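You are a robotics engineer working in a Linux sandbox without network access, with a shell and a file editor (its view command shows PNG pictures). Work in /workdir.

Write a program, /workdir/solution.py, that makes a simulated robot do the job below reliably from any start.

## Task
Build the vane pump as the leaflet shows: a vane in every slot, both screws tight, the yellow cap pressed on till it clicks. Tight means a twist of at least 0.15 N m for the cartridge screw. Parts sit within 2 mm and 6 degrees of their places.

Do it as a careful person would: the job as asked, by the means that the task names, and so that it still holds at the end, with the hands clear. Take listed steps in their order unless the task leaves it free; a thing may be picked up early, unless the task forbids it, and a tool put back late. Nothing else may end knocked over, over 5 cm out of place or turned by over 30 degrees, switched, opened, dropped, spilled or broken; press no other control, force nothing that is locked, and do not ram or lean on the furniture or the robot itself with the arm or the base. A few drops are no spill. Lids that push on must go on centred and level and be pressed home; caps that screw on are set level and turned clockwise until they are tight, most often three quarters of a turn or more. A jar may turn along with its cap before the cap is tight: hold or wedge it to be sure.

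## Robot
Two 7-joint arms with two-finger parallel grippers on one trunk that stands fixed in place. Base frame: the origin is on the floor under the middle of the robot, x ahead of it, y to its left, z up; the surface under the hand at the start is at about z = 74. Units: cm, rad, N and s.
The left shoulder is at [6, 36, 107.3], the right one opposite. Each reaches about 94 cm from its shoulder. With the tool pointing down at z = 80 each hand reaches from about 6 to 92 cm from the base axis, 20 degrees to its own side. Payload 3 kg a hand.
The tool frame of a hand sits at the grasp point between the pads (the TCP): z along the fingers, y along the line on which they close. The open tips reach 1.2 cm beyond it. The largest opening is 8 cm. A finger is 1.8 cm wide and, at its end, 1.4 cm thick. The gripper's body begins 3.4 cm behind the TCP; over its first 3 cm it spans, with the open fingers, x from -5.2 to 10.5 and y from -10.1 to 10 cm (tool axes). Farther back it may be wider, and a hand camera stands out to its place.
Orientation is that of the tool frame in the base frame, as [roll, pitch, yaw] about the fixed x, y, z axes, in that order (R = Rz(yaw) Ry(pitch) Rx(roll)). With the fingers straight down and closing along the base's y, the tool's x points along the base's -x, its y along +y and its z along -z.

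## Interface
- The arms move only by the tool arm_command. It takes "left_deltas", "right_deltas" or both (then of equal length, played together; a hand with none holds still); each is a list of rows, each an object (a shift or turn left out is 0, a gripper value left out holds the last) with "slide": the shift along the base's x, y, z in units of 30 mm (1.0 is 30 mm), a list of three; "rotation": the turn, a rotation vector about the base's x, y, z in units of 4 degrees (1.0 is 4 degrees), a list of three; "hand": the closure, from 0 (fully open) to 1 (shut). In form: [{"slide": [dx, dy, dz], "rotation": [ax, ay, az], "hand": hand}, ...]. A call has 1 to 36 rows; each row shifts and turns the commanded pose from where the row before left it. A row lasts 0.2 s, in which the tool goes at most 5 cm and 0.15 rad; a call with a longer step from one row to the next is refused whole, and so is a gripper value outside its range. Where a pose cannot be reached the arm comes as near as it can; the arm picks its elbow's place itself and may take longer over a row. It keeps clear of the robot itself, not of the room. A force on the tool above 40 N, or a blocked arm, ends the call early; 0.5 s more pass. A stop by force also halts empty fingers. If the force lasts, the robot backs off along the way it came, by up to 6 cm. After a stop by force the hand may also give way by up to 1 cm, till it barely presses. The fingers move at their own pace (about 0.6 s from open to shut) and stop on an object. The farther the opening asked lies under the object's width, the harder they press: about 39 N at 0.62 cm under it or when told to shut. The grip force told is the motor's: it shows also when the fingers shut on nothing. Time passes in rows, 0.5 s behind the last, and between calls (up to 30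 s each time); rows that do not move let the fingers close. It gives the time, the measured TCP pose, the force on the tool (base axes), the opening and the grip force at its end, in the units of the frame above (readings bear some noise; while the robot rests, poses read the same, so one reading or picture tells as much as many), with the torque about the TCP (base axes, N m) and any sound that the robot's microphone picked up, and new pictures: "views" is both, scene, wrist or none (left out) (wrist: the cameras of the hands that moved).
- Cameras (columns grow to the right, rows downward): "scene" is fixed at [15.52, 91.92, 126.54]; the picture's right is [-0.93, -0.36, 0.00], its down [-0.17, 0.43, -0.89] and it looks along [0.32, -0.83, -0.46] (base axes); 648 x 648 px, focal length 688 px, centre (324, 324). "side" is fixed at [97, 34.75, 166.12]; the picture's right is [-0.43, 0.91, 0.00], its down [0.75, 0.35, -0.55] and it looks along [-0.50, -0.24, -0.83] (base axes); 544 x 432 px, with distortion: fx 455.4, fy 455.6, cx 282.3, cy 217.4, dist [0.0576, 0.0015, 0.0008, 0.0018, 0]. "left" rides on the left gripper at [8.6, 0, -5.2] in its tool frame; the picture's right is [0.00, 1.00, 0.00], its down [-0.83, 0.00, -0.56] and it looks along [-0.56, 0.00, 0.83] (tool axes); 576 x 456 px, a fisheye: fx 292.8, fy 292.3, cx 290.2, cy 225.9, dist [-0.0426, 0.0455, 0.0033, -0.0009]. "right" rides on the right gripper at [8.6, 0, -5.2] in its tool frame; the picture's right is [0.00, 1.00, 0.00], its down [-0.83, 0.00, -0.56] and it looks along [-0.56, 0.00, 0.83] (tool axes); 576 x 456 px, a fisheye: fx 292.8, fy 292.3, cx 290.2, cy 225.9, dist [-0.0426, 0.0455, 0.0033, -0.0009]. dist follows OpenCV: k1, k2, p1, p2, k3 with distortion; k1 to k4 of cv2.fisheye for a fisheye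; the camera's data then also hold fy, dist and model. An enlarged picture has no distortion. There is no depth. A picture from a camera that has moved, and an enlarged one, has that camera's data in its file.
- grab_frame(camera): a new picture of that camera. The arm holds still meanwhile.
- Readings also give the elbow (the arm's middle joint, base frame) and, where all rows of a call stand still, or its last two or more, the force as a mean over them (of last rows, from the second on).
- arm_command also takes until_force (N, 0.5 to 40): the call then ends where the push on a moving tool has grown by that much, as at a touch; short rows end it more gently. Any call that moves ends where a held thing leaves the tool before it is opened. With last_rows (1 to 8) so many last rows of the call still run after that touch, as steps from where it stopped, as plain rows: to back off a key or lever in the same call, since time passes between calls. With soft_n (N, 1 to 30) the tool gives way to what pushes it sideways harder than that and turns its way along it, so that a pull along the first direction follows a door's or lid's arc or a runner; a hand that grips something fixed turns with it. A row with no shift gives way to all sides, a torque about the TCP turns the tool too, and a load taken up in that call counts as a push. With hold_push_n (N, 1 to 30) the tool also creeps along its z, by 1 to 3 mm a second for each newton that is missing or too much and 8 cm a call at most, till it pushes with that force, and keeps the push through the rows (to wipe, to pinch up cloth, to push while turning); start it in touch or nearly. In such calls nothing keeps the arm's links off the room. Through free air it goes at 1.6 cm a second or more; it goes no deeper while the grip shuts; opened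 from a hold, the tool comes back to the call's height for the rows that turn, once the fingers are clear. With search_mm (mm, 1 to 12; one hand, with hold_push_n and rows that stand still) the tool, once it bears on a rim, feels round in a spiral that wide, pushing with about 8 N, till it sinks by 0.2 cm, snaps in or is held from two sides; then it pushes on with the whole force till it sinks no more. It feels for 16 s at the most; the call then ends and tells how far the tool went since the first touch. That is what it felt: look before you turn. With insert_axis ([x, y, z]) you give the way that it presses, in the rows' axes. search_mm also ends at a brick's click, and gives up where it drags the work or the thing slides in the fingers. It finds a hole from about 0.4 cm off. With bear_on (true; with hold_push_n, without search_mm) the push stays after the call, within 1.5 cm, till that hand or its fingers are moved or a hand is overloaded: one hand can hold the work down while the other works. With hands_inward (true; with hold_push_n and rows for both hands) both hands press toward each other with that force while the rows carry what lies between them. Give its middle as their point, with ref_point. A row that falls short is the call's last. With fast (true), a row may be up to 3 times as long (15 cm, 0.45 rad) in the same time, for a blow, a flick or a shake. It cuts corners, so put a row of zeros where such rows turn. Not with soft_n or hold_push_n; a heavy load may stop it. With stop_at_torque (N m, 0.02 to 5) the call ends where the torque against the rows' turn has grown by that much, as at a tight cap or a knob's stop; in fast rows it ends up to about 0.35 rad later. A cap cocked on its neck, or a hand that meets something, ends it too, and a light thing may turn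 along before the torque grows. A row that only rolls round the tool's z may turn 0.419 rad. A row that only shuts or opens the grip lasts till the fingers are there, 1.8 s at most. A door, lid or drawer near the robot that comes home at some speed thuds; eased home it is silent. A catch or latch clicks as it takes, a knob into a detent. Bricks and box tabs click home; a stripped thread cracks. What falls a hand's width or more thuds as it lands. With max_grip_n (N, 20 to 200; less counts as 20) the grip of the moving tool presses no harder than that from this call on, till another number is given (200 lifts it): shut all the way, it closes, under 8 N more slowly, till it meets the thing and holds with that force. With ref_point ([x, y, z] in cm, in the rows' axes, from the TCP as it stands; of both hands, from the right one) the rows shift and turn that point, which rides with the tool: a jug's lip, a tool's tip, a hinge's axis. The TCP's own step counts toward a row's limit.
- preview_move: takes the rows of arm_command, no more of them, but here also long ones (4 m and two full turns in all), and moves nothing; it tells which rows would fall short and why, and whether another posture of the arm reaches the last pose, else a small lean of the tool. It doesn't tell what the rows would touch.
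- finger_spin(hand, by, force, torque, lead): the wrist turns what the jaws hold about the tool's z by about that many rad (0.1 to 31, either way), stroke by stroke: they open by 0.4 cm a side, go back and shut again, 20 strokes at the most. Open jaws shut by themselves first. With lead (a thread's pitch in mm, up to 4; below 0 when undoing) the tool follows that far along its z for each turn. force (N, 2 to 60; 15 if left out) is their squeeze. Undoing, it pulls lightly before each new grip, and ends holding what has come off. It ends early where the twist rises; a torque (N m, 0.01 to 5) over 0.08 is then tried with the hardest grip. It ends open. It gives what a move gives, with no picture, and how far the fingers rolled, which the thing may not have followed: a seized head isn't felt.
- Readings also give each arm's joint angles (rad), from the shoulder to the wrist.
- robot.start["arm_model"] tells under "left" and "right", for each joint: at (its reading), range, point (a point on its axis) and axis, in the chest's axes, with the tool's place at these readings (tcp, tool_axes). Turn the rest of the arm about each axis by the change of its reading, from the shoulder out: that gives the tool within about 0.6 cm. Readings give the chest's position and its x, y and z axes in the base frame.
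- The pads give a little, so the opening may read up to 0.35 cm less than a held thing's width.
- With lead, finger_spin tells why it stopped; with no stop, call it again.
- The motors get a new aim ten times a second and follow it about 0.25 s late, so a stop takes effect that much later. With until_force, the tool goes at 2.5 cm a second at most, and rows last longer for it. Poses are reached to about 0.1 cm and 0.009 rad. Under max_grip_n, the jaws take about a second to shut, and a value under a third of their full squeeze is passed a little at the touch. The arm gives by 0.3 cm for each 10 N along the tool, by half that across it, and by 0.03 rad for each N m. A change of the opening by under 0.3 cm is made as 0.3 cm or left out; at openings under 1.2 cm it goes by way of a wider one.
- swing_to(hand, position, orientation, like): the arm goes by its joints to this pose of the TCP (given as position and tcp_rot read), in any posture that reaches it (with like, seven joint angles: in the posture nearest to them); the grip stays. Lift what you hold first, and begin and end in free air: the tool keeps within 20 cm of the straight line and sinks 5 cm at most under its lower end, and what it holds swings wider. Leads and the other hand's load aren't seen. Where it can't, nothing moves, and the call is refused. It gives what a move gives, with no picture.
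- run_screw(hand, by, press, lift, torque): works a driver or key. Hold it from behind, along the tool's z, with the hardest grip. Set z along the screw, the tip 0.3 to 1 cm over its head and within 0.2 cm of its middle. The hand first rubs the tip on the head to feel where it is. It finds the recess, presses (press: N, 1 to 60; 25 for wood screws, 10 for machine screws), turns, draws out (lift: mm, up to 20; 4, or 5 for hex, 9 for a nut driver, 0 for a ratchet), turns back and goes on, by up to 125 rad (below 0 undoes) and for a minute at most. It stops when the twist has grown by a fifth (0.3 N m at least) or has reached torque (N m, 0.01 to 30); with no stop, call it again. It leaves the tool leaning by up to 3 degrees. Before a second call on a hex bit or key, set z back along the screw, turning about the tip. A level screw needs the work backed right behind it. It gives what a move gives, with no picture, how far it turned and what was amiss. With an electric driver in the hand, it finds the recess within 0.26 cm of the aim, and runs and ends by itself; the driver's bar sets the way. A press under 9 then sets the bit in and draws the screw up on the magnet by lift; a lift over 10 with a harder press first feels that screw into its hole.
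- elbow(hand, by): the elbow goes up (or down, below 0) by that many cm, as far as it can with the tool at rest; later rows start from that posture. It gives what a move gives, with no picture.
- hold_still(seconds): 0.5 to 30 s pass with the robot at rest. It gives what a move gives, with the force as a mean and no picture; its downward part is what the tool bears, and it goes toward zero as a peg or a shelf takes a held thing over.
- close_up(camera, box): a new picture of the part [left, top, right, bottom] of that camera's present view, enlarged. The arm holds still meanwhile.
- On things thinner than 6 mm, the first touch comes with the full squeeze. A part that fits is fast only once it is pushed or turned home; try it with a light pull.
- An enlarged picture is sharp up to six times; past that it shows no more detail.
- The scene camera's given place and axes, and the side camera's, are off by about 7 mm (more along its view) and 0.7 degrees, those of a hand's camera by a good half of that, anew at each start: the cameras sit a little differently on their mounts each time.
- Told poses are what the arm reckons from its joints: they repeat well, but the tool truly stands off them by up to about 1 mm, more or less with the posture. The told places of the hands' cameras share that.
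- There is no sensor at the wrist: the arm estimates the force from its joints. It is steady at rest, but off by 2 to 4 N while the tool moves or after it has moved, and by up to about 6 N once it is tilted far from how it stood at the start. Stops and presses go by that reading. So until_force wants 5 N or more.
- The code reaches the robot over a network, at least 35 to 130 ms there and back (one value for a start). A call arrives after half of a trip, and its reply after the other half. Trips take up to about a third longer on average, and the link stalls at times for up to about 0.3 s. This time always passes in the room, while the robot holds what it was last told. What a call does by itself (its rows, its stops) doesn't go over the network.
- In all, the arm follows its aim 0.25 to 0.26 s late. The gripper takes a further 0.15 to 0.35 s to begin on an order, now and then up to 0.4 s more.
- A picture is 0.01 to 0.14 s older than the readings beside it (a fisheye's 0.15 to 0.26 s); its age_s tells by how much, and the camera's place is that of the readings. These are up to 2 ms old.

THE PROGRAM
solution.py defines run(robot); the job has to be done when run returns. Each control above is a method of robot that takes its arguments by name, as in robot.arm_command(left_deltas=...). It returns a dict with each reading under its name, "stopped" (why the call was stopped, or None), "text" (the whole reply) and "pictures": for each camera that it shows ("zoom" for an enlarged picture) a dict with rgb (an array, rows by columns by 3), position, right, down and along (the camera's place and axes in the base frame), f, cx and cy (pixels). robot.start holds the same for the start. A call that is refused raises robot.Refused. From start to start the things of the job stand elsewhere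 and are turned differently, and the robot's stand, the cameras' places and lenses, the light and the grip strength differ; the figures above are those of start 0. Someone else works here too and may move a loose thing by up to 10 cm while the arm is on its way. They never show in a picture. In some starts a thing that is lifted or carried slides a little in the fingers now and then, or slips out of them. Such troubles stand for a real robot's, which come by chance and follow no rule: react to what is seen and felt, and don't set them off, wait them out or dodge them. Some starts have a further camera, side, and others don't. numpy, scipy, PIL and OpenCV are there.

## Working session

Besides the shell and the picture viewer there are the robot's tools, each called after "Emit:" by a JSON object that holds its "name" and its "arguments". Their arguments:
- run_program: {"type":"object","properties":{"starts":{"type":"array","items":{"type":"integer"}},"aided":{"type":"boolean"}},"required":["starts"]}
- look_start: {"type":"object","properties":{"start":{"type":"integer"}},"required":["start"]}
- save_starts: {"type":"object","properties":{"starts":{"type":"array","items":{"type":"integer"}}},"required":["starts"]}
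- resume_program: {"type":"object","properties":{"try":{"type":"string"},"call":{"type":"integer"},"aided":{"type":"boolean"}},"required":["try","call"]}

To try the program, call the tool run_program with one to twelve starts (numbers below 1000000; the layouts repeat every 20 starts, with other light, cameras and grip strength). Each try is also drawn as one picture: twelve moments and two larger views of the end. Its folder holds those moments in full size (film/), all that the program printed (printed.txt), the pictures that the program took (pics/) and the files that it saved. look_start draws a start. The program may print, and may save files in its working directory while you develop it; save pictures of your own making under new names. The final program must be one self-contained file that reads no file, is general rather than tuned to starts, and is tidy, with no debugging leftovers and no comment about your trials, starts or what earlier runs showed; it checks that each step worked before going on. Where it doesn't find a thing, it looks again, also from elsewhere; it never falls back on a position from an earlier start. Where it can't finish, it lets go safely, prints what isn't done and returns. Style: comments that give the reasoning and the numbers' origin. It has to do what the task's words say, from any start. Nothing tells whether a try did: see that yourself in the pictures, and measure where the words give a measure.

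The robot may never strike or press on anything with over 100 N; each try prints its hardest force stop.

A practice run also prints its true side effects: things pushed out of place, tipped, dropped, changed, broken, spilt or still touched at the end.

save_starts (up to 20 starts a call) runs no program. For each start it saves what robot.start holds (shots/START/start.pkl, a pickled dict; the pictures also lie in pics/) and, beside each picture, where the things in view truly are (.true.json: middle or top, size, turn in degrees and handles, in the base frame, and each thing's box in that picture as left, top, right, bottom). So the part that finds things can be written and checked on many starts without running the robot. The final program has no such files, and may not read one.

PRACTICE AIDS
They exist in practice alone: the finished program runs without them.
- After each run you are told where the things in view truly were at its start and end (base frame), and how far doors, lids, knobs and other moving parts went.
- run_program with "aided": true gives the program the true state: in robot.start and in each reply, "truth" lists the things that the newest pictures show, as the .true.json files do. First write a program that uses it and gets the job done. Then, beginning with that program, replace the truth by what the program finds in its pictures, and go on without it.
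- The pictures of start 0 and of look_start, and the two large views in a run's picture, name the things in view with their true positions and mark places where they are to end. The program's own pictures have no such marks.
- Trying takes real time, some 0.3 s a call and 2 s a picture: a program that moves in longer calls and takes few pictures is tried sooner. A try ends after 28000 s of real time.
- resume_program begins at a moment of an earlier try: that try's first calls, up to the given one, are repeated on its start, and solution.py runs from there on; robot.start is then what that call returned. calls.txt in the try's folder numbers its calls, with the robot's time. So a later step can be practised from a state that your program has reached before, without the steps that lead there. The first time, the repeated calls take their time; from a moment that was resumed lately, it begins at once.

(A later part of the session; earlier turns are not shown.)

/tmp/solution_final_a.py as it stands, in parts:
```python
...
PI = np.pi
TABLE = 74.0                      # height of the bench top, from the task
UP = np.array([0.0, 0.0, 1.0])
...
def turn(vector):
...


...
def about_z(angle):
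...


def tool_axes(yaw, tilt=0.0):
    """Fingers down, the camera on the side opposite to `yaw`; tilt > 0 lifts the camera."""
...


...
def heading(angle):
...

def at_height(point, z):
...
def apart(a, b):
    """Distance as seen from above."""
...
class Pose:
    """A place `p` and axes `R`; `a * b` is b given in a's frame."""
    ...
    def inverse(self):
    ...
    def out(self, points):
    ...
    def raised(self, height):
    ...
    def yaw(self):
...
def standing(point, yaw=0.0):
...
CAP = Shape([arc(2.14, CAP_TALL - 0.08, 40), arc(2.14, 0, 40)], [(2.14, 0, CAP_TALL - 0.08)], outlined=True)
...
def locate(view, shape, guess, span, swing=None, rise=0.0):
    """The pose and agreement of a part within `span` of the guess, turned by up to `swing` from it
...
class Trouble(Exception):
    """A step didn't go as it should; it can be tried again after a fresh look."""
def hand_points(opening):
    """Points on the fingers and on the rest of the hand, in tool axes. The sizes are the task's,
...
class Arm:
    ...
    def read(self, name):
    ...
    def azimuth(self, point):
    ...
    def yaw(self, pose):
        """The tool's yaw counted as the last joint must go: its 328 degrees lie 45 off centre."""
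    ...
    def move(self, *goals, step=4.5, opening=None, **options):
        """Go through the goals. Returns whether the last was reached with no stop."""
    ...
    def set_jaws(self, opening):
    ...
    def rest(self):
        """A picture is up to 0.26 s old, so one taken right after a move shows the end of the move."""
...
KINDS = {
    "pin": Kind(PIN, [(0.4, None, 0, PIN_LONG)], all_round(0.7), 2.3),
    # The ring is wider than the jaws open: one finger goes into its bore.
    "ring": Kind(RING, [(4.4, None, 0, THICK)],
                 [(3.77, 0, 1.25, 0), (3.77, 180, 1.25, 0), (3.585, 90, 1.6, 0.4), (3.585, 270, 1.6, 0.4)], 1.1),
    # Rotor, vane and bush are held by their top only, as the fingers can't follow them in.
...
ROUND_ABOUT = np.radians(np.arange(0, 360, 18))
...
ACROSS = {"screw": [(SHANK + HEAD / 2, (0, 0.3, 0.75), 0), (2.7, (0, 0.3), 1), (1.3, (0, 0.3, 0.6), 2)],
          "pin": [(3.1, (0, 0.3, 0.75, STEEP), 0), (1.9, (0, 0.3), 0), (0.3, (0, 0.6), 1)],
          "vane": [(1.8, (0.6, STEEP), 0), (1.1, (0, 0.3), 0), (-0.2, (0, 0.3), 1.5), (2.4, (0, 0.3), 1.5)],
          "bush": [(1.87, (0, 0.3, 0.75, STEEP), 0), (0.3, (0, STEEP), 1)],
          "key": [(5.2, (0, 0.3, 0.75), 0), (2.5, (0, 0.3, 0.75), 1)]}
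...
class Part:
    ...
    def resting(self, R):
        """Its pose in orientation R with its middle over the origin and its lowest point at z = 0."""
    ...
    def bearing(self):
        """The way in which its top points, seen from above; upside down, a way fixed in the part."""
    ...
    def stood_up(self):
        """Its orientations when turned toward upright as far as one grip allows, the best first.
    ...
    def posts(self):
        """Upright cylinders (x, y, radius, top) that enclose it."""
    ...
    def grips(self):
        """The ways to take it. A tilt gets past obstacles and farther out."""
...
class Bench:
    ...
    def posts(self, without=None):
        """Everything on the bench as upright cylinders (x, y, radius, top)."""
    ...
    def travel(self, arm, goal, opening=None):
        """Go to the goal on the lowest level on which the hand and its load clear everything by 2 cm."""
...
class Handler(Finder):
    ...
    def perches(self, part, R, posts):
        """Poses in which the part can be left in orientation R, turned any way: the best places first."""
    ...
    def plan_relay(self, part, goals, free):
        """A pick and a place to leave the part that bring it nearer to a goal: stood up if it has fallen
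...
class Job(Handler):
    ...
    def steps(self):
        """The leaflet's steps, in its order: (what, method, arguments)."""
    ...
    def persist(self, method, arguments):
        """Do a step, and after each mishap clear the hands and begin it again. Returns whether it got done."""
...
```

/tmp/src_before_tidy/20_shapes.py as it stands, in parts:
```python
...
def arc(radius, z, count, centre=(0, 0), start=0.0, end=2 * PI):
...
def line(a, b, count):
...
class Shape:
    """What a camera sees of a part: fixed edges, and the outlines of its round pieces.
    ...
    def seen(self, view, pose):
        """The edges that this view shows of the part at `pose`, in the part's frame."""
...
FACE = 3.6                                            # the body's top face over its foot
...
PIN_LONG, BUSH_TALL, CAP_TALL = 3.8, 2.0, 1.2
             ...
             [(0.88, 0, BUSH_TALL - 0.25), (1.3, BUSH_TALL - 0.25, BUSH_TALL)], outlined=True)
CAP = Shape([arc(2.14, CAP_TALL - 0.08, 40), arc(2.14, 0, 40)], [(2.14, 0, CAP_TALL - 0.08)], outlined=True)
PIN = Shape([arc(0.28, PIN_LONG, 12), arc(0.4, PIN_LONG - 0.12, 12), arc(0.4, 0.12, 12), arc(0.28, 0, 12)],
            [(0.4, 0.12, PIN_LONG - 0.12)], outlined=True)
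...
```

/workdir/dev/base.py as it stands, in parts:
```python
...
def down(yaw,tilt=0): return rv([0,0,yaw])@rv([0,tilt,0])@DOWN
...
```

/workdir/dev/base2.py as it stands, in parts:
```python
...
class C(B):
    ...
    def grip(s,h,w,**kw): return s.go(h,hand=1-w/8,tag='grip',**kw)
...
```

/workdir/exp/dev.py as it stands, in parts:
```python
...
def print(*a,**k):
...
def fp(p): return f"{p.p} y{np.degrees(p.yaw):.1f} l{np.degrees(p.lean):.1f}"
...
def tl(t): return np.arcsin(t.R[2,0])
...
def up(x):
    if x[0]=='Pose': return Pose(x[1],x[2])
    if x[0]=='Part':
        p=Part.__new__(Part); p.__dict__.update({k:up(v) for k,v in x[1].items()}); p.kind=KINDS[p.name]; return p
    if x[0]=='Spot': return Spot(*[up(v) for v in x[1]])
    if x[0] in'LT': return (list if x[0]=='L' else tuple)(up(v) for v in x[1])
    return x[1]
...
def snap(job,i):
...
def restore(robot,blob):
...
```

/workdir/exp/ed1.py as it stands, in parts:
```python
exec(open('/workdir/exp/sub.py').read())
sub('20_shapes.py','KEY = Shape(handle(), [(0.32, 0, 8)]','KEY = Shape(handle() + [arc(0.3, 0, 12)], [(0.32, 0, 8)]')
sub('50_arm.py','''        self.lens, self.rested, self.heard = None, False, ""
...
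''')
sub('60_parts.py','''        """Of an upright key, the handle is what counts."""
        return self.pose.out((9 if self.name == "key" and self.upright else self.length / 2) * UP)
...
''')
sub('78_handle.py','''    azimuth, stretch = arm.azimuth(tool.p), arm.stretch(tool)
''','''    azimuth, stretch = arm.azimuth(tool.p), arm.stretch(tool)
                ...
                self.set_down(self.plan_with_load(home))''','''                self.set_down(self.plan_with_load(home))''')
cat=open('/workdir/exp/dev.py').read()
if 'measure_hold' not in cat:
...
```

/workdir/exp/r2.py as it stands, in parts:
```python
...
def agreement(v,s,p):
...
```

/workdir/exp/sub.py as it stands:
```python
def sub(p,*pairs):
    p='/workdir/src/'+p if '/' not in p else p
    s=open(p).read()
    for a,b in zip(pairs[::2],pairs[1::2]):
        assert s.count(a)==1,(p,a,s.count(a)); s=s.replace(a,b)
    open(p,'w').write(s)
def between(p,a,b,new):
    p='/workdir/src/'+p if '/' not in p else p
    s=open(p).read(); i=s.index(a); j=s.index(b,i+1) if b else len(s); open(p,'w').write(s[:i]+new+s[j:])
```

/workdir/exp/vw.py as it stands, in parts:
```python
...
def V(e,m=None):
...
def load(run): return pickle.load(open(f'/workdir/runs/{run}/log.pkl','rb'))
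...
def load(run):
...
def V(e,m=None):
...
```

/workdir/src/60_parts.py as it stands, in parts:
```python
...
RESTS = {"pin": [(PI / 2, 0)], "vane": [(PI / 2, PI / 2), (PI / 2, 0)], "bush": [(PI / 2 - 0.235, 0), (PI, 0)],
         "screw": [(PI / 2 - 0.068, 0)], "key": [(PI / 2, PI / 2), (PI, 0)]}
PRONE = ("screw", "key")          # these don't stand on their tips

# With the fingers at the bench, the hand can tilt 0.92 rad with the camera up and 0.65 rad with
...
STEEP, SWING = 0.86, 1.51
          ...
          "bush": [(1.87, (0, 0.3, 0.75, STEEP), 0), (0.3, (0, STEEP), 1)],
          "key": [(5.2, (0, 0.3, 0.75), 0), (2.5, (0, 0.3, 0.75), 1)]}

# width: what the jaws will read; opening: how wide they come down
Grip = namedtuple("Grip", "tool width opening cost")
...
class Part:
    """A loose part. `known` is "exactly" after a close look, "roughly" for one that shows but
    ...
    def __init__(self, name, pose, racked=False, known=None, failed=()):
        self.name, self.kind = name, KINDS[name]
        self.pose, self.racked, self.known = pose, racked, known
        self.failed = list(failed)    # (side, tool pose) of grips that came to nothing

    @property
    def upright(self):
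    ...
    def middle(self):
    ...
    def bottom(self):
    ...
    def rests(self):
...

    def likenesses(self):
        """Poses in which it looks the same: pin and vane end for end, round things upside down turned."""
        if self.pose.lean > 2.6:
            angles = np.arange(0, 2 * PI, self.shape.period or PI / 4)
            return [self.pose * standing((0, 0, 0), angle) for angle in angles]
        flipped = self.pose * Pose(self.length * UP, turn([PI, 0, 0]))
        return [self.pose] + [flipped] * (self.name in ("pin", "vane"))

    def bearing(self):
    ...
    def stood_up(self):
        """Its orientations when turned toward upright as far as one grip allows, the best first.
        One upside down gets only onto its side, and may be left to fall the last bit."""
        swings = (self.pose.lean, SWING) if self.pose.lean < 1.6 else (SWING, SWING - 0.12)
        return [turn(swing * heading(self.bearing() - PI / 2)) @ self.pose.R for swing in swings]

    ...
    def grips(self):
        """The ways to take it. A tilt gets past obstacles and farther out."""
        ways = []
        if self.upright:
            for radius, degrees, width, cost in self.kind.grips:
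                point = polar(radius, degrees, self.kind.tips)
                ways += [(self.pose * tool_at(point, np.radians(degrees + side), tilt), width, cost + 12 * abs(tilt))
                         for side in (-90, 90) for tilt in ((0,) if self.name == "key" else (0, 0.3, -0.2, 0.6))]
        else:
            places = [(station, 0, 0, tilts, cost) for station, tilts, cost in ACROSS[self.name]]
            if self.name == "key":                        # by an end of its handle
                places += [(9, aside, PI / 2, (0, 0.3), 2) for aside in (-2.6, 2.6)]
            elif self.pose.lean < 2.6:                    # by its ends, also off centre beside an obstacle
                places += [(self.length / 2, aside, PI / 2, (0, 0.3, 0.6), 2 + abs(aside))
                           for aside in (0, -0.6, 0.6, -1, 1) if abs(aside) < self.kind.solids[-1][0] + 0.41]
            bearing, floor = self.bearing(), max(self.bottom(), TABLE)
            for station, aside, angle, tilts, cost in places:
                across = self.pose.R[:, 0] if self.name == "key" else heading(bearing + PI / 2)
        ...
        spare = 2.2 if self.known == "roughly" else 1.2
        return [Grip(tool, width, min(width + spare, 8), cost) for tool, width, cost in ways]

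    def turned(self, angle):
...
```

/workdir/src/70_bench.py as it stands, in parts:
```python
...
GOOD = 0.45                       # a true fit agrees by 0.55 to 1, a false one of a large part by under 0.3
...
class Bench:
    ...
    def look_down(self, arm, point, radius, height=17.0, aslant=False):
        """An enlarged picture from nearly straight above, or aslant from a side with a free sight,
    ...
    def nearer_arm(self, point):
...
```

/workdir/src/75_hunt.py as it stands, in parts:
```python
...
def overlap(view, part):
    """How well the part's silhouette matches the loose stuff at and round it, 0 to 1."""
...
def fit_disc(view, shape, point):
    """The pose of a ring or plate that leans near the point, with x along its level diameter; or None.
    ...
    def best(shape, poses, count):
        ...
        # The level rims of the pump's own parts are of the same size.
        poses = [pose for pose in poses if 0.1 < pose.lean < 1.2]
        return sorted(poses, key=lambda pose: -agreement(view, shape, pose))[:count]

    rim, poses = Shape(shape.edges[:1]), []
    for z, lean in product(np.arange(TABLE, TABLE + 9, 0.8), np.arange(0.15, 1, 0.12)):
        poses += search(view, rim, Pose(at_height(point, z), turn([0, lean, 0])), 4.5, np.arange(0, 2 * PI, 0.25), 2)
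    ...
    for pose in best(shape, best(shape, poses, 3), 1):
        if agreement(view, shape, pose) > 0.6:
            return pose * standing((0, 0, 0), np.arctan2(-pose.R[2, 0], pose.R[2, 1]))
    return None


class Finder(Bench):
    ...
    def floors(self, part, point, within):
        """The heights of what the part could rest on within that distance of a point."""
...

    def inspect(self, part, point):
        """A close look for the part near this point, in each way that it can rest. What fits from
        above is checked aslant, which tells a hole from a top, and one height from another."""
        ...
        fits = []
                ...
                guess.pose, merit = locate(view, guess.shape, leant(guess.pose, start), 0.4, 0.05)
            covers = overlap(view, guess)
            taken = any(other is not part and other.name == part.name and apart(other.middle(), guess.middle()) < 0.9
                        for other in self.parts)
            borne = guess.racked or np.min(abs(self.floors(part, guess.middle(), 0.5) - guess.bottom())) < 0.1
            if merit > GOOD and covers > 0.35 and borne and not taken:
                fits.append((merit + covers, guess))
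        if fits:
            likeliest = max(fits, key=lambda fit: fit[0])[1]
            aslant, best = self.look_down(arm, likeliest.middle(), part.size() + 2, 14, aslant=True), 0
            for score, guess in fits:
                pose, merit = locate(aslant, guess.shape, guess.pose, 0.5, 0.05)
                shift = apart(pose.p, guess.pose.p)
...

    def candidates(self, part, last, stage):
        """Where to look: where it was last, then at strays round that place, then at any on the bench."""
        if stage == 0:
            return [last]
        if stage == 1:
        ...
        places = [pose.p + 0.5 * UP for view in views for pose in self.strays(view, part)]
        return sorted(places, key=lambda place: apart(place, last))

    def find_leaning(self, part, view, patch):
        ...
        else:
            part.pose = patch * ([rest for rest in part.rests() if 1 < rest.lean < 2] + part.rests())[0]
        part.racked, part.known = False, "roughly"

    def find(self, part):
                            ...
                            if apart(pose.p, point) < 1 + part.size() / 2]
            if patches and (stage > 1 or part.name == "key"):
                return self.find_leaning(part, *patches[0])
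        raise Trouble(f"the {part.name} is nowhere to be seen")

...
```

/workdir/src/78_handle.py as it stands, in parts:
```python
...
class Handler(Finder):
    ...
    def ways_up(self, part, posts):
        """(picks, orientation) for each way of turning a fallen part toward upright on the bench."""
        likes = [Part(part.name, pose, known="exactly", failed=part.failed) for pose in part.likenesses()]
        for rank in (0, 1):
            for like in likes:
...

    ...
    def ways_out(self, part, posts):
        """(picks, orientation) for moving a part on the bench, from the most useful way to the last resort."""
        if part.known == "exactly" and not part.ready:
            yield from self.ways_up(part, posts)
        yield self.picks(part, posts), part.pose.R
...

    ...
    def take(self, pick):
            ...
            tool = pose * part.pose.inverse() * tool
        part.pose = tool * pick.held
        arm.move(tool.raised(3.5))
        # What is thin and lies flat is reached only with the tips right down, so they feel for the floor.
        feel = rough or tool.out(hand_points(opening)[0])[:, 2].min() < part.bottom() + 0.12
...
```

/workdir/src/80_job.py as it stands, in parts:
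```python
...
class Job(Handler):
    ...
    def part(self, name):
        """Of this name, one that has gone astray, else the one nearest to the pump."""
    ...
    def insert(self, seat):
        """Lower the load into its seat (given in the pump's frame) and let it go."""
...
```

```bash
cd /workdir && python3 - <<'E'
import sys; sys.path.insert(0,'exp')
from sub import *
sub('20_shapes.py',
'''CAP = Shape([arc(2.14, CAP_TALL - 0.08, 40), arc(2.14, 0, 40)], [(2.14, 0, CAP_TALL - 0.08)], outlined=True)
''','''CAP = Shape([arc(2.14, CAP_TALL - 0.08, 40), arc(2.14, 0, 40), arc(1.95, 0, 40)],
            [(2.14, 0, CAP_TALL - 0.08)], outlined=True)
''')
sub('60_parts.py',
'''         "screw": [(PI / 2 - 0.068, 0)], "key": [(PI / 2, PI / 2), (PI, 0)]}
PRONE = ("screw", "key")          # these don't stand on their tips
''','''         "screw": [(PI / 2 - 0.068, 0)], "key": [(PI / 2, PI / 2), (PI, 0)], "cap": [(PI / 2, 0), (PI, 0)]}
PRONE = ("screw", "key")          # these don't stand on their tips
DISCS = ("ring", "plate")         # these are so wide that they stay leaning on the pump when they fall on it
''',
'''          "key": [(5.2, (0, 0.3, 0.75), 0), (2.5, (0, 0.3, 0.75), 1)]}
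''','''          "cap": [(1.1, (0, 0.3, 0.75, STEEP), 0)],
          "key": [(5.2, (0, 0.3, 0.75), 0), (2.5, (0, 0.3, 0.75), 1)]}
''',
'''        self.failed = list(failed)    # (side, tool pose) of grips that came to nothing
''','''        self.failed = list(failed)    # (side, tool pose) of grips that came to nothing
        self.origin = self.middle()   # where it was last taken from
''',
'''        if self.upright:
            for radius, degrees''','''        if self.upright or self.name in DISCS:
            for radius, degrees''',
'''        return [Grip(tool, width, min(width + spare, 8), cost) for tool, width, cost in ways]
''','''        # The hand comes straight down, so the jaws had best close along a level line.
        return [Grip(tool, width, min(width + spare, 8), cost + 20 * abs(tool.R[2, 1])) for tool, width, cost in ways]
''',
'''    def likenesses(self):
''','''    def flipped(self):
        return self.pose * Pose(self.length * UP, turn([PI, 0, 0]))

    def likenesses(self):
''',
'''        flipped = self.pose * Pose(self.length * UP, turn([PI, 0, 0]))
        return [self.pose] + [flipped] * (self.name in ("pin", "vane"))
''','''        return [self.pose] + [self.flipped()] * (self.name in ("pin", "vane"))
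''')
sub('75_hunt.py',
'''np.arange(0.15, 1, 0.12)):''','''np.arange(0.15, 1.25, 0.12)):''',
'''        poses = [pose for pose in poses if 0.1 < pose.lean < 1.2]
''','''        poses = [pose for pose in poses if 0.1 < pose.lean < 1.3 and len(rim.seen(view, pose)) > 36]
''',
'''        if agreement(view, shape, pose) > 0.6:
''','''        if agreement(view, shape, pose) > 0.68:       # the outline and holes of another disc give up to 0.6
''',
'''            covers = overlap(view, guess)
            taken = any(other is not part and other.name == part.name and apart(other.middle(), guess.middle()) < 0.9
                        for other in self.parts)
            borne = guess.racked or np.min(abs(self.floors(part, guess.middle(), 0.5) - guess.bottom())) < 0.1
            if merit > GOOD and covers > 0.35 and borne and not taken:
                fits.append((merit + covers, guess))
''','''            covers = overlap(view, guess)
            borne = guess.racked or np.min(abs(self.floors(part, guess.middle(), 0.5) - guess.bottom())) < 0.1
            if merit > GOOD and covers > 0.35 and borne and not self.is_twin(part, guess):
                if part.name == "cap":
                    # Upside down it has the same outline, and its mouth besides. On its rim it looks
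                    # alike both ways round, and is taken to be as it was set down.
                    merit += 0.25 * (guess.pose.lean > 2.6)
                    if 1 < guess.pose.lean < 2 and guess.pose.R[:, 2] @ part.pose.R[:, 2] < 0:
                        guess.pose = guess.flipped()
                fits.append((merit + covers, guess))
''',
'''    def inspect(self, part, point):
''','''    def is_twin(self, part, guess):
        """Whether the guess is another part of the same name. One that is sunk into the pump
        can pass for one that stands on it, up to 1.5 cm aside."""
        loose = [other.middle() for other in self.parts if other is not part and other.name == part.name]
        fitted = [self.pump.out(seat.p) for name, seat in self.fitted if name == part.name and guess.upright]
        return (any(apart(point, guess.middle()) < 0.9 for point in loose)
                or any(apart(point, guess.middle()) < 1.5 for point in fitted))

    def inspect(self, part, point):
''',
'''        """Where to look: where it was last, then at strays round that place, then at any on the bench."""
''','''        """Where to look: where it was last, then at strays round that place, then at any on the bench.
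        A part that has dropped back into its rack shows as no stray."""
''',
'''        return sorted(places, key=lambda place: apart(place, last))
''','''        return sorted(places + [part.origin], key=lambda place: apart(place, last))
''',
'''            part.pose = patch * ([rest for rest in part.rests() if 1 < rest.lean < 2] + part.rests())[0]
        part.racked, part.known = False, "roughly"
''','''            part.pose = patch * part.rests()[part.name in ("pin", "vane", "bush")]       # these are likelier to lie
        part.racked, part.known = False, "roughly"

    def find_tilted(self, part, point):
        view = self.look_down(self.nearer_arm(point), at_height(point, TABLE + FACE), 8.5)
        pose = fit_disc(view, part.shape, point)
        if pose:
            part.pose, part.known = pose, "roughly"
        return bool(pose)
''',
'''            if patches and (stage > 1 or part.name == "key"):
''','''            # What lies wholly over the pump shows as no patch.
            if stage and part.name in DISCS and self.find_tilted(part, patches[-1][1].p if patches else self.pump.p):
                return
            if patches and (stage > 1 or part.name == "key"):
''')
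sub('78_handle.py',
'''        likes = [Part(part.name, pose, known="exactly", failed=part.failed) for pose in part.likenesses()]
''','''        likes = [Part(part.name, pose, known=part.known, failed=part.failed) for pose in part.likenesses()]
''',
'''        if part.known == "exactly" and not part.ready:
''','''        if not part.ready and (part.known == "exactly" or part.name in DISCS):
''',
'''        part.pose = tool * pick.held
''','''        part.pose = tool * pick.held
        part.origin = part.middle()
''')
E
grep -n "origin\|Part(" src/70_bench.py src/80_job.py
```

```text
src/70_bench.py:48:            posts += [post for name, seat in self.fitted for post in Part(name, self.pump * seat).posts()]
src/70_bench.py:141:                self.parts.append(Part("key", self.holder, racked=True))
src/70_bench.py:143:                part = Part(spot.kind, spot.pose)
src/70_bench.py:215:                part = Part(name, rack * Pose(place), racked=True)
src/70_bench.py:221:            self.parts += [Part(name, self.racks[index] * Pose(place), True, "exactly") for place in filled]
src/80_job.py:47:            self.parts.append(Part(name, standing(at_height(self.pump.p, TABLE))))
```

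```bash
cd /workdir && python3 - <<'E'
import sys; sys.path.insert(0,'exp')
from sub import *
sub('/workdir/exp/dev.py',"p.kind=KINDS[p.name]; return p","p.kind=KINDS[p.name]; p.__dict__.setdefault('origin',p.middle()); return p")
E
cat > exp/c2.py <<'E'
import os; os.chdir('/tmp')
exec(open('/workdir/exp/vw.py').read()); _load=load
exec(open('/workdir/exp/dev.py').read())
def out(*a): pass
class R: start={}; Refused=Exception
def state(run,i):
    b=pickle.load(open(f'/workdir/runs/{run}/states.pkl','rb'))[i]
    return restore(R(),base64.b64encode(b))[0]
def say(pl): return f"{pl.pick.arm.side} cost {pl.cost:.1f} tilt {tl(pl.pick.grip.tool):.2f} -> {tl(pl.goal*pl.pick.held.inverse()):.2f} goal {fp(pl.goal)} held-mid {pl.pick.held.out(pl.pick.part.centre)}"
if __name__=='__main__':
  for run,xy in [('039_start2',(51,-14)),('039_start3',(54,7)),('039_start5',(72,-10)),('039_start15',(45,-5))]:
    j=state(run,20); cap=j.part('cap'); seat=j.pump*standing(7.5*UP); goals=[seat*standing((0,0,0),y) for y in ROUND_ABOUT]
    cap.pose=standing((*xy,TABLE),0.3)*cap.rests()[2]; cap.known='exactly'
    for k in range(3):
        t=time.time()
        try: pl=j.plan_relay(cap,goals,0)
        except Trouble as e: print(run,'TROUBLE',e); break
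        print(run,k,say(pl),round(time.time()-t,1))
        if pl.goal.lean<.4: break
        c=Part('cap',pl.goal); cap.pose=standing(at_height(c.middle(),TABLE),c.bearing())*cap.rests()[1 if pl.goal.lean<2.6 else 2]
  for run,mid,lean,az in [('039_start0',(52.0,15.13,77.7),0.70,0.0),('039_start7',(49.86,7.88,77.54),0.66,-0.4),('039_start16',(60.84,-4.84,77.14),0.52,-0.9)]:
    j=state(run,3); p=j.part('ring'); Rr=about_z(az)@turn([0,lean,0])@about_z(PI/2); p.pose=Pose(np.array(mid)-1.1*Rr[:,2],Rr); p.known='roughly'
    pl=j.plan_relay(p,[j.pump*standing(FACE*UP)],0); print(run,say(pl),pl.pick.grip.opening)
  for run,mid,lean,az in [('039_start17',(57.9,5.98,77.78),0.77,-0.3),('039_start6',(48.7,5.34,77.82),0.74,-0.48)]:
    j=state(run,15); p=j.part('plate'); Rr=about_z(az)@turn([0,lean,0])@about_z(PI/2); p.pose=Pose(np.array(mid)-1.1*Rr[:,2],Rr); p.known='roughly'
    pl=j.plan_relay(p,[j.pump*standing(FACE*UP)],0); print(run,say(pl),pl.pick.grip.opening)
E
timeout 500 python3 exp/c2.py
```

```text
039_start2 0 right cost 3.4 tilt 0.86 -> -0.65 goal [ 50.72 -14.53  76.21] y-27.8 l93.5 held-mid [-0.41 -0.    0.97] 0.0
039_start2 TROUBLE no hand gets at the cap
039_start3 0 right cost 2.8 tilt 0.86 -> -0.65 goal [54.18  6.43 76.21] y17.2 l93.5 held-mid [-0.41  0.    0.97] 0.1
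039_start3 TROUBLE no hand gets at the cap
039_start5 0 right cost 2.6 tilt 0.86 -> -0.65 goal [ 68.72 -14.53  76.21] y-27.8 l93.5 held-mid [-0.41 -0.    0.97] 0.0
039_start5 TROUBLE no hand gets at the cap
039_start15 0 left cost 1.6 tilt 0.86 -> -0.65 goal [ 50.82 -13.43  76.21] y-162.8 l93.5 held-mid [-0.41  0.    0.97] 0.1
039_start15 TROUBLE no hand gets at the cap
039_start0 left cost 1.2 tilt 0.70 -> -0.00 goal [48. -2. 74.] y45.0 l0.0 held-mid [ 0.   -3.77  1.2 ] 3.45
039_start7 left cost 1.1 tilt 0.66 -> 0.00 goal [57. -2. 74.] y67.1 l0.0 held-mid [-0.   -3.77  1.2 ] 3.45
039_start16 right cost 0.5 tilt 0.52 -> -0.00 goal [ 60. -17.  74.] y83.4 l0.0 held-mid [-0.    3.77  1.2 ] 3.45
039_start17 right cost 8.5 tilt -0.17 -> 0.60 goal [51. -8. 74.] y-17.2 l0.0 held-mid [-0.2  0.   1.5] 6.38
039_start6 right cost 0.5 tilt 0.74 -> -0.00 goal [54. -2. 74.] y107.5 l0.0 held-mid [-0.    0.    1.05] 6.38
```

```bash
cd /workdir && cat > exp/c3.py <<'E'
__name__='x'; exec(open('/workdir/exp/c2.py').read())
for lean_i in (1,2):
  for st in (0.3,0.6,0.9,1.1,1.3,1.5):
    ACROSS['cap']=[(st,(STEEP,),0)]
    cap=Part('cap',Pose(),known='exactly'); cap.pose=standing((50,-10,TABLE))*cap.rests()[lean_i]
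    for g in cap.grips()[:2]:
        held=g.tool.inverse()*cap.pose; s=''
        for R in cap.stood_up():
            tool=standing(TABLE*UP)*cap.resting(R)*held.inverse(); f,h=(tool.out(p)[:,2].min()-TABLE for p in hand_points(4.8))
            s+=f' | tilt {tl(tool):.2f} finger {f:.2f} hand {h:.2f}'
        if abs(tl(tool))<1: print(lean_i,st,held.out(cap.centre),s)
E
timeout 100 python3 exp/c3.py
```

```text
1 0.3 [-0.55  0.    0.69]  | tilt -0.71 finger -0.73 hand -1.76 | tilt -0.65 finger -0.55 hand -0.93
1 0.3 [-0.16 -0.    1.14]  | tilt 0.71 finger -2.49 hand -26.81 | tilt 0.77 finger -2.26 hand -25.67
1 0.6 [-0.35  0.    0.92]  | tilt -0.71 finger -0.43 hand -1.46 | tilt -0.65 finger -0.25 hand -0.63
1 0.6 [-0.35 -0.    0.92]  | tilt 0.71 finger -2.19 hand -26.51 | tilt 0.77 finger -1.96 hand -25.37
1 0.9 [-0.16  0.    1.14]  | tilt -0.71 finger -0.13 hand -1.16 | tilt -0.65 finger 0.04 hand -0.33
1 0.9 [-0.55 -0.    0.69]  | tilt 0.71 finger -1.89 hand -26.21 | tilt 0.77 finger -1.66 hand -25.07
1 1.1 [-0.03  0.    1.3 ]  | tilt -0.71 finger 0.07 hand -0.96 | tilt -0.65 finger 0.24 hand -0.13
1 1.1 [-0.68 -0.    0.54]  | tilt 0.71 finger -1.69 hand -26.01 | tilt 0.77 finger -1.46 hand -24.87
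1 1.3 [0.1  0.   1.45]  | tilt -0.71 finger 0.27 hand -0.76 | tilt -0.65 finger 0.44 hand 0.07
1 1.3 [-0.81 -0.    0.39]  | tilt 0.71 finger -1.49 hand -25.81 | tilt 0.77 finger -1.26 hand -24.67
1 1.5 [0.23 0.   1.6 ]  | tilt -0.71 finger 0.47 hand -0.56 | tilt -0.65 finger 0.64 hand 0.27
1 1.5 [-0.94 -0.    0.23]  | tilt 0.71 finger -1.29 hand -25.61 | tilt 0.77 finger -1.06 hand -24.47
2 0.3 [-0.58  0.    1.11]  | tilt -0.65 finger 1.21 hand 0.84 | tilt -0.53 finger 1.39 hand 2.33
2 0.3 [-0.58 -0.    1.11]  | tilt 0.77 finger -0.50 hand -23.91 | tilt 0.89 finger -0.18 hand -21.55
2 0.6 [-0.41  0.    0.97]  | tilt -0.65 finger 1.19 hand 0.82 | tilt -0.53 finger 1.35 hand 2.29
2 0.6 [-0.41 -0.    0.97]  | tilt 0.77 finger -0.51 hand -23.92 | tilt 0.89 finger -0.22 hand -21.59
2 0.9 [-0.41  0.    0.97]  | tilt -0.65 finger 1.19 hand 0.82 | tilt -0.53 finger 1.35 hand 2.29
2 0.9 [-0.41 -0.    0.97]  | tilt 0.77 finger -0.51 hand -23.92 | tilt 0.89 finger -0.22 hand -21.59
2 1.1 [-0.41  0.    0.97]  | tilt -0.65 finger 1.19 hand 0.82 | tilt -0.53 finger 1.35 hand 2.29
2 1.1 [-0.41 -0.    0.97]  | tilt 0.77 finger -0.51 hand -23.92 | tilt 0.89 finger -0.22 hand -21.59
2 1.3 [-0.41  0.    0.97]  | tilt -0.65 finger 1.19 hand 0.82 | tilt -0.53 finger 1.35 hand 2.29
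2 1.3 [-0.41 -0.    0.97]  | tilt 0.77 finger -0.51 hand -23.92 | tilt 0.89 finger -0.22 hand -21.59
2 1.5 [-0.41  0.    0.97]  | tilt -0.65 finger 1.19 hand 0.82 | tilt -0.53 finger 1.35 hand 2.29
2 1.5 [-0.41 -0.    0.97]  | tilt 0.77 finger -0.51 hand -23.92 | tilt 0.89 finger -0.22 hand -21.59
```

```bash
cd /workdir && python3 - <<'E'
import sys; sys.path.insert(0,'exp')
from sub import *
sub('60_parts.py','''"cap": [(1.1, (0, 0.3, 0.75, STEEP), 0)],''','''"cap": [(0.6, (0, 0.3, 0.75, STEEP), 0)],''',
'''        return [turn(swing * heading''','''        if self.name == "cap" and self.pose.lean < 2:         # past its balance it sinks flat by itself
            swings = (1.3, 1.25)
        return [turn(swing * heading''')
E
timeout 500 python3 exp/c2.py | head -8
cat > exp/c4.py <<'E'
exec(open('/workdir/exp/vw.py').read())
cap=Part('cap',Pose())
for r,n in [('2',1045),('2',1048),('3',1102),('3',1105),('3',1017),('3',1020),('2',798),('2',801),('10',1742),('10',1745),('3',901),('3',904),('3',907)]:
    e=[e for e in load('039_start'+r) if e['n']==n]
    if not e or not e[0]['fits']: continue
    v=V(e[0]); p=Pose(*max(e[0]['fits'],key=lambda f:f[3])[2])
    print(r,n,[round(locate(v,CAP,standing(p.p)*rest,2.2)[1],2) for rest in cap.rests()])
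E
timeout 200 python3 exp/c4.py
```

```text
039_start2 0 right cost 3.4 tilt 0.86 -> -0.65 goal [ 50.72 -14.53  76.21] y-27.8 l93.5 held-mid [-0.41 -0.    0.97] 0.0
039_start2 1 right cost 1.9 tilt 0.75 -> -0.55 goal [ 50.93 -14.14  74.57] y62.2 l15.5 held-mid [-0.34  0.    0.9 ] 1.2
039_start3 0 right cost 2.8 tilt 0.86 -> -0.65 goal [54.18  6.43 76.21] y17.2 l93.5 held-mid [-0.41  0.    0.97] 0.1
039_start3 1 right cost 3.2 tilt 0.75 -> -0.55 goal [54.05  6.85 74.57] y107.2 l15.5 held-mid [-0.34  0.    0.9 ] 2.1
039_start5 0 right cost 2.6 tilt 0.86 -> -0.65 goal [ 68.72 -14.53  76.21] y-27.8 l93.5 held-mid [-0.41 -0.    0.97] 0.0
039_start5 1 right cost 2.6 tilt 0.00 -> 0.00 goal [ 65.82 -13.43  76.14] y-72.8 l90.0 held-mid [0.  0.  0.6] 0.9
039_start5 2 right cost 2.8 tilt 0.75 -> -0.55 goal [ 68.93 -14.14  74.57] y62.2 l15.5 held-mid [-0.34 -0.    0.9 ] 1.2
039_start15 0 left cost 1.6 tilt 0.86 -> -0.65 goal [ 50.82 -13.43  76.21] y-162.8 l93.5 held-mid [-0.41  0.    0.97] 0.1
2 1045 [1.0, 0.22, 0.93]
2 1048 [0.99, 0.37, 0.99]
3 1102 [1.0, 0.16, 0.93]
3 1105 [0.89, 0.36, 0.89]
3 1017 [0.68, 0.36, 0.54]
3 1020 [0.84, 0.38, 0.76]
2 798 [1.0, 0.13, 0.5]
2 801 [0.97, 0.3, 0.74]
10 1742 [1.0, 0.23, 0.5]
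10 1745 [1.0, 0.3, 0.75]
3 904 [1.0, 0.19, 0.5]
3 907 [0.99, 0.38, 0.73]
```

```bash
cd /workdir && sed -i 's/merit += 0.25 \* (guess.pose.lean > 2.6)/merit += 0.35 * (guess.pose.lean > 2.6)/' src/75_hunt.py && cat > exp/drop3.py <<'E'
# deliberate drops on the pump, to practise the recovery
N={'ring':3,'plate':2,'cap':2,'pin':1,'rotor':2}; RNG=[None]
_insert=Job.insert
def insert(j,seat):
    arm,part,held,w=j.load; RNG[0]=r=RNG[0] or np.random.default_rng(int(abs(j.pump.p[0]*1e4)))
    if N.get(part.name,0)<=0 or (part.name=='pin' and not j.fitted): return _insert(j,seat)
    N[part.name]-=1
    if part.name=='pin':
        arm.move(arm.aim.raised(-1.8),step=1); arm.set_jaws(2); arm.move(arm.aim.raised(3)); arm.set_jaws(0); arm.move(Pose(arm.aim.p+[5,2,2],arm.aim.R))
    elif part.name=='cap':
        R=tool_axes(arm.azimuth(j.pump.p),0); pl=j.perches(part,np.eye(3),j.posts())[0][0].p
        j.travel(arm,Pose(pl+16*UP,R)); arm.move(Pose(pl+13*UP,tool_axes(arm.azimuth(j.pump.p),1.0)),step=2); arm.move(Pose(pl+r.uniform(6,9)*UP,arm.aim.R),step=2)
        arm.set_jaws(6); arm.move(Pose(pl+16*UP,R)); arm.set_jaws(0)
    else:
        tool=j.pump*seat*held.inverse(); over=Pose(tool.p+r.uniform(1.2,5.5)*heading(r.uniform(0,2*PI)),tool_axes(arm.yaw(tool))).raised(TABLE+r.uniform(10,11.5)-(j.pump*seat).p[2])
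        j.travel(arm,over); arm.set_jaws(w+1.5); arm.move(arm.aim.raised(4)); arm.set_jaws(0)
    out('DROP',part.name,arm.pose().p); raise Trouble('dev drop')
Job.insert=insert
TRIES=10
def EXPERIMENT(job):
    S=job.steps()
    for i in (0,1,2,3,4,15,20):
        st=S[i]; snap(job,i); out(f'=== step {i}',st[0],f"sim {job.readings['time_s']} real {time.time()-T0:.0f}")
        if not job.persist(*st[1:]):
            out('GAVE UP'); print('GAVE UP',i,st[0]); break
    out('=== END',f"sim {job.readings['time_s']} real {time.time()-T0:.0f}")
E
python3 - <<'E'
s=open('/workdir/exp/drop3.py').read()
# flip the cap for sure: take it tilted, swing it over, and let it go low
s=s.replace("""        R=tool_axes(arm.azimuth(j.pump.p),0); pl=j.perches(part,np.eye(3),j.posts())[0][0].p
        j.travel(arm,Pose(pl+16*UP,R)); arm.move(Pose(pl+13*UP,tool_axes(arm.azimuth(j.pump.p),1.0)),step=2); arm.move(Pose(pl+r.uniform(6,9)*UP,arm.aim.R),step=2)
        arm.set_jaws(6); arm.move(Pose(pl+16*UP,R)); arm.set_jaws(0)
""","""        tool=j.pump*seat*held.inverse(); over=Pose(tool.p+r.uniform(2.5,5.5)*heading(r.uniform(0,2*PI)),tool_axes(arm.yaw(tool))).raised(TABLE+r.uniform(10,11.5)-(j.pump*seat).p[2])
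        j.travel(arm,over); arm.set_jaws(w+1.5); arm.move(arm.aim.raised(4)); arm.set_jaws(0)
""").replace("'cap':2","'cap':3")
open('/workdir/exp/drop3.py','w').write(s)
E
./mk.py -e exp/drop3.py
```

```text
(no output)
```

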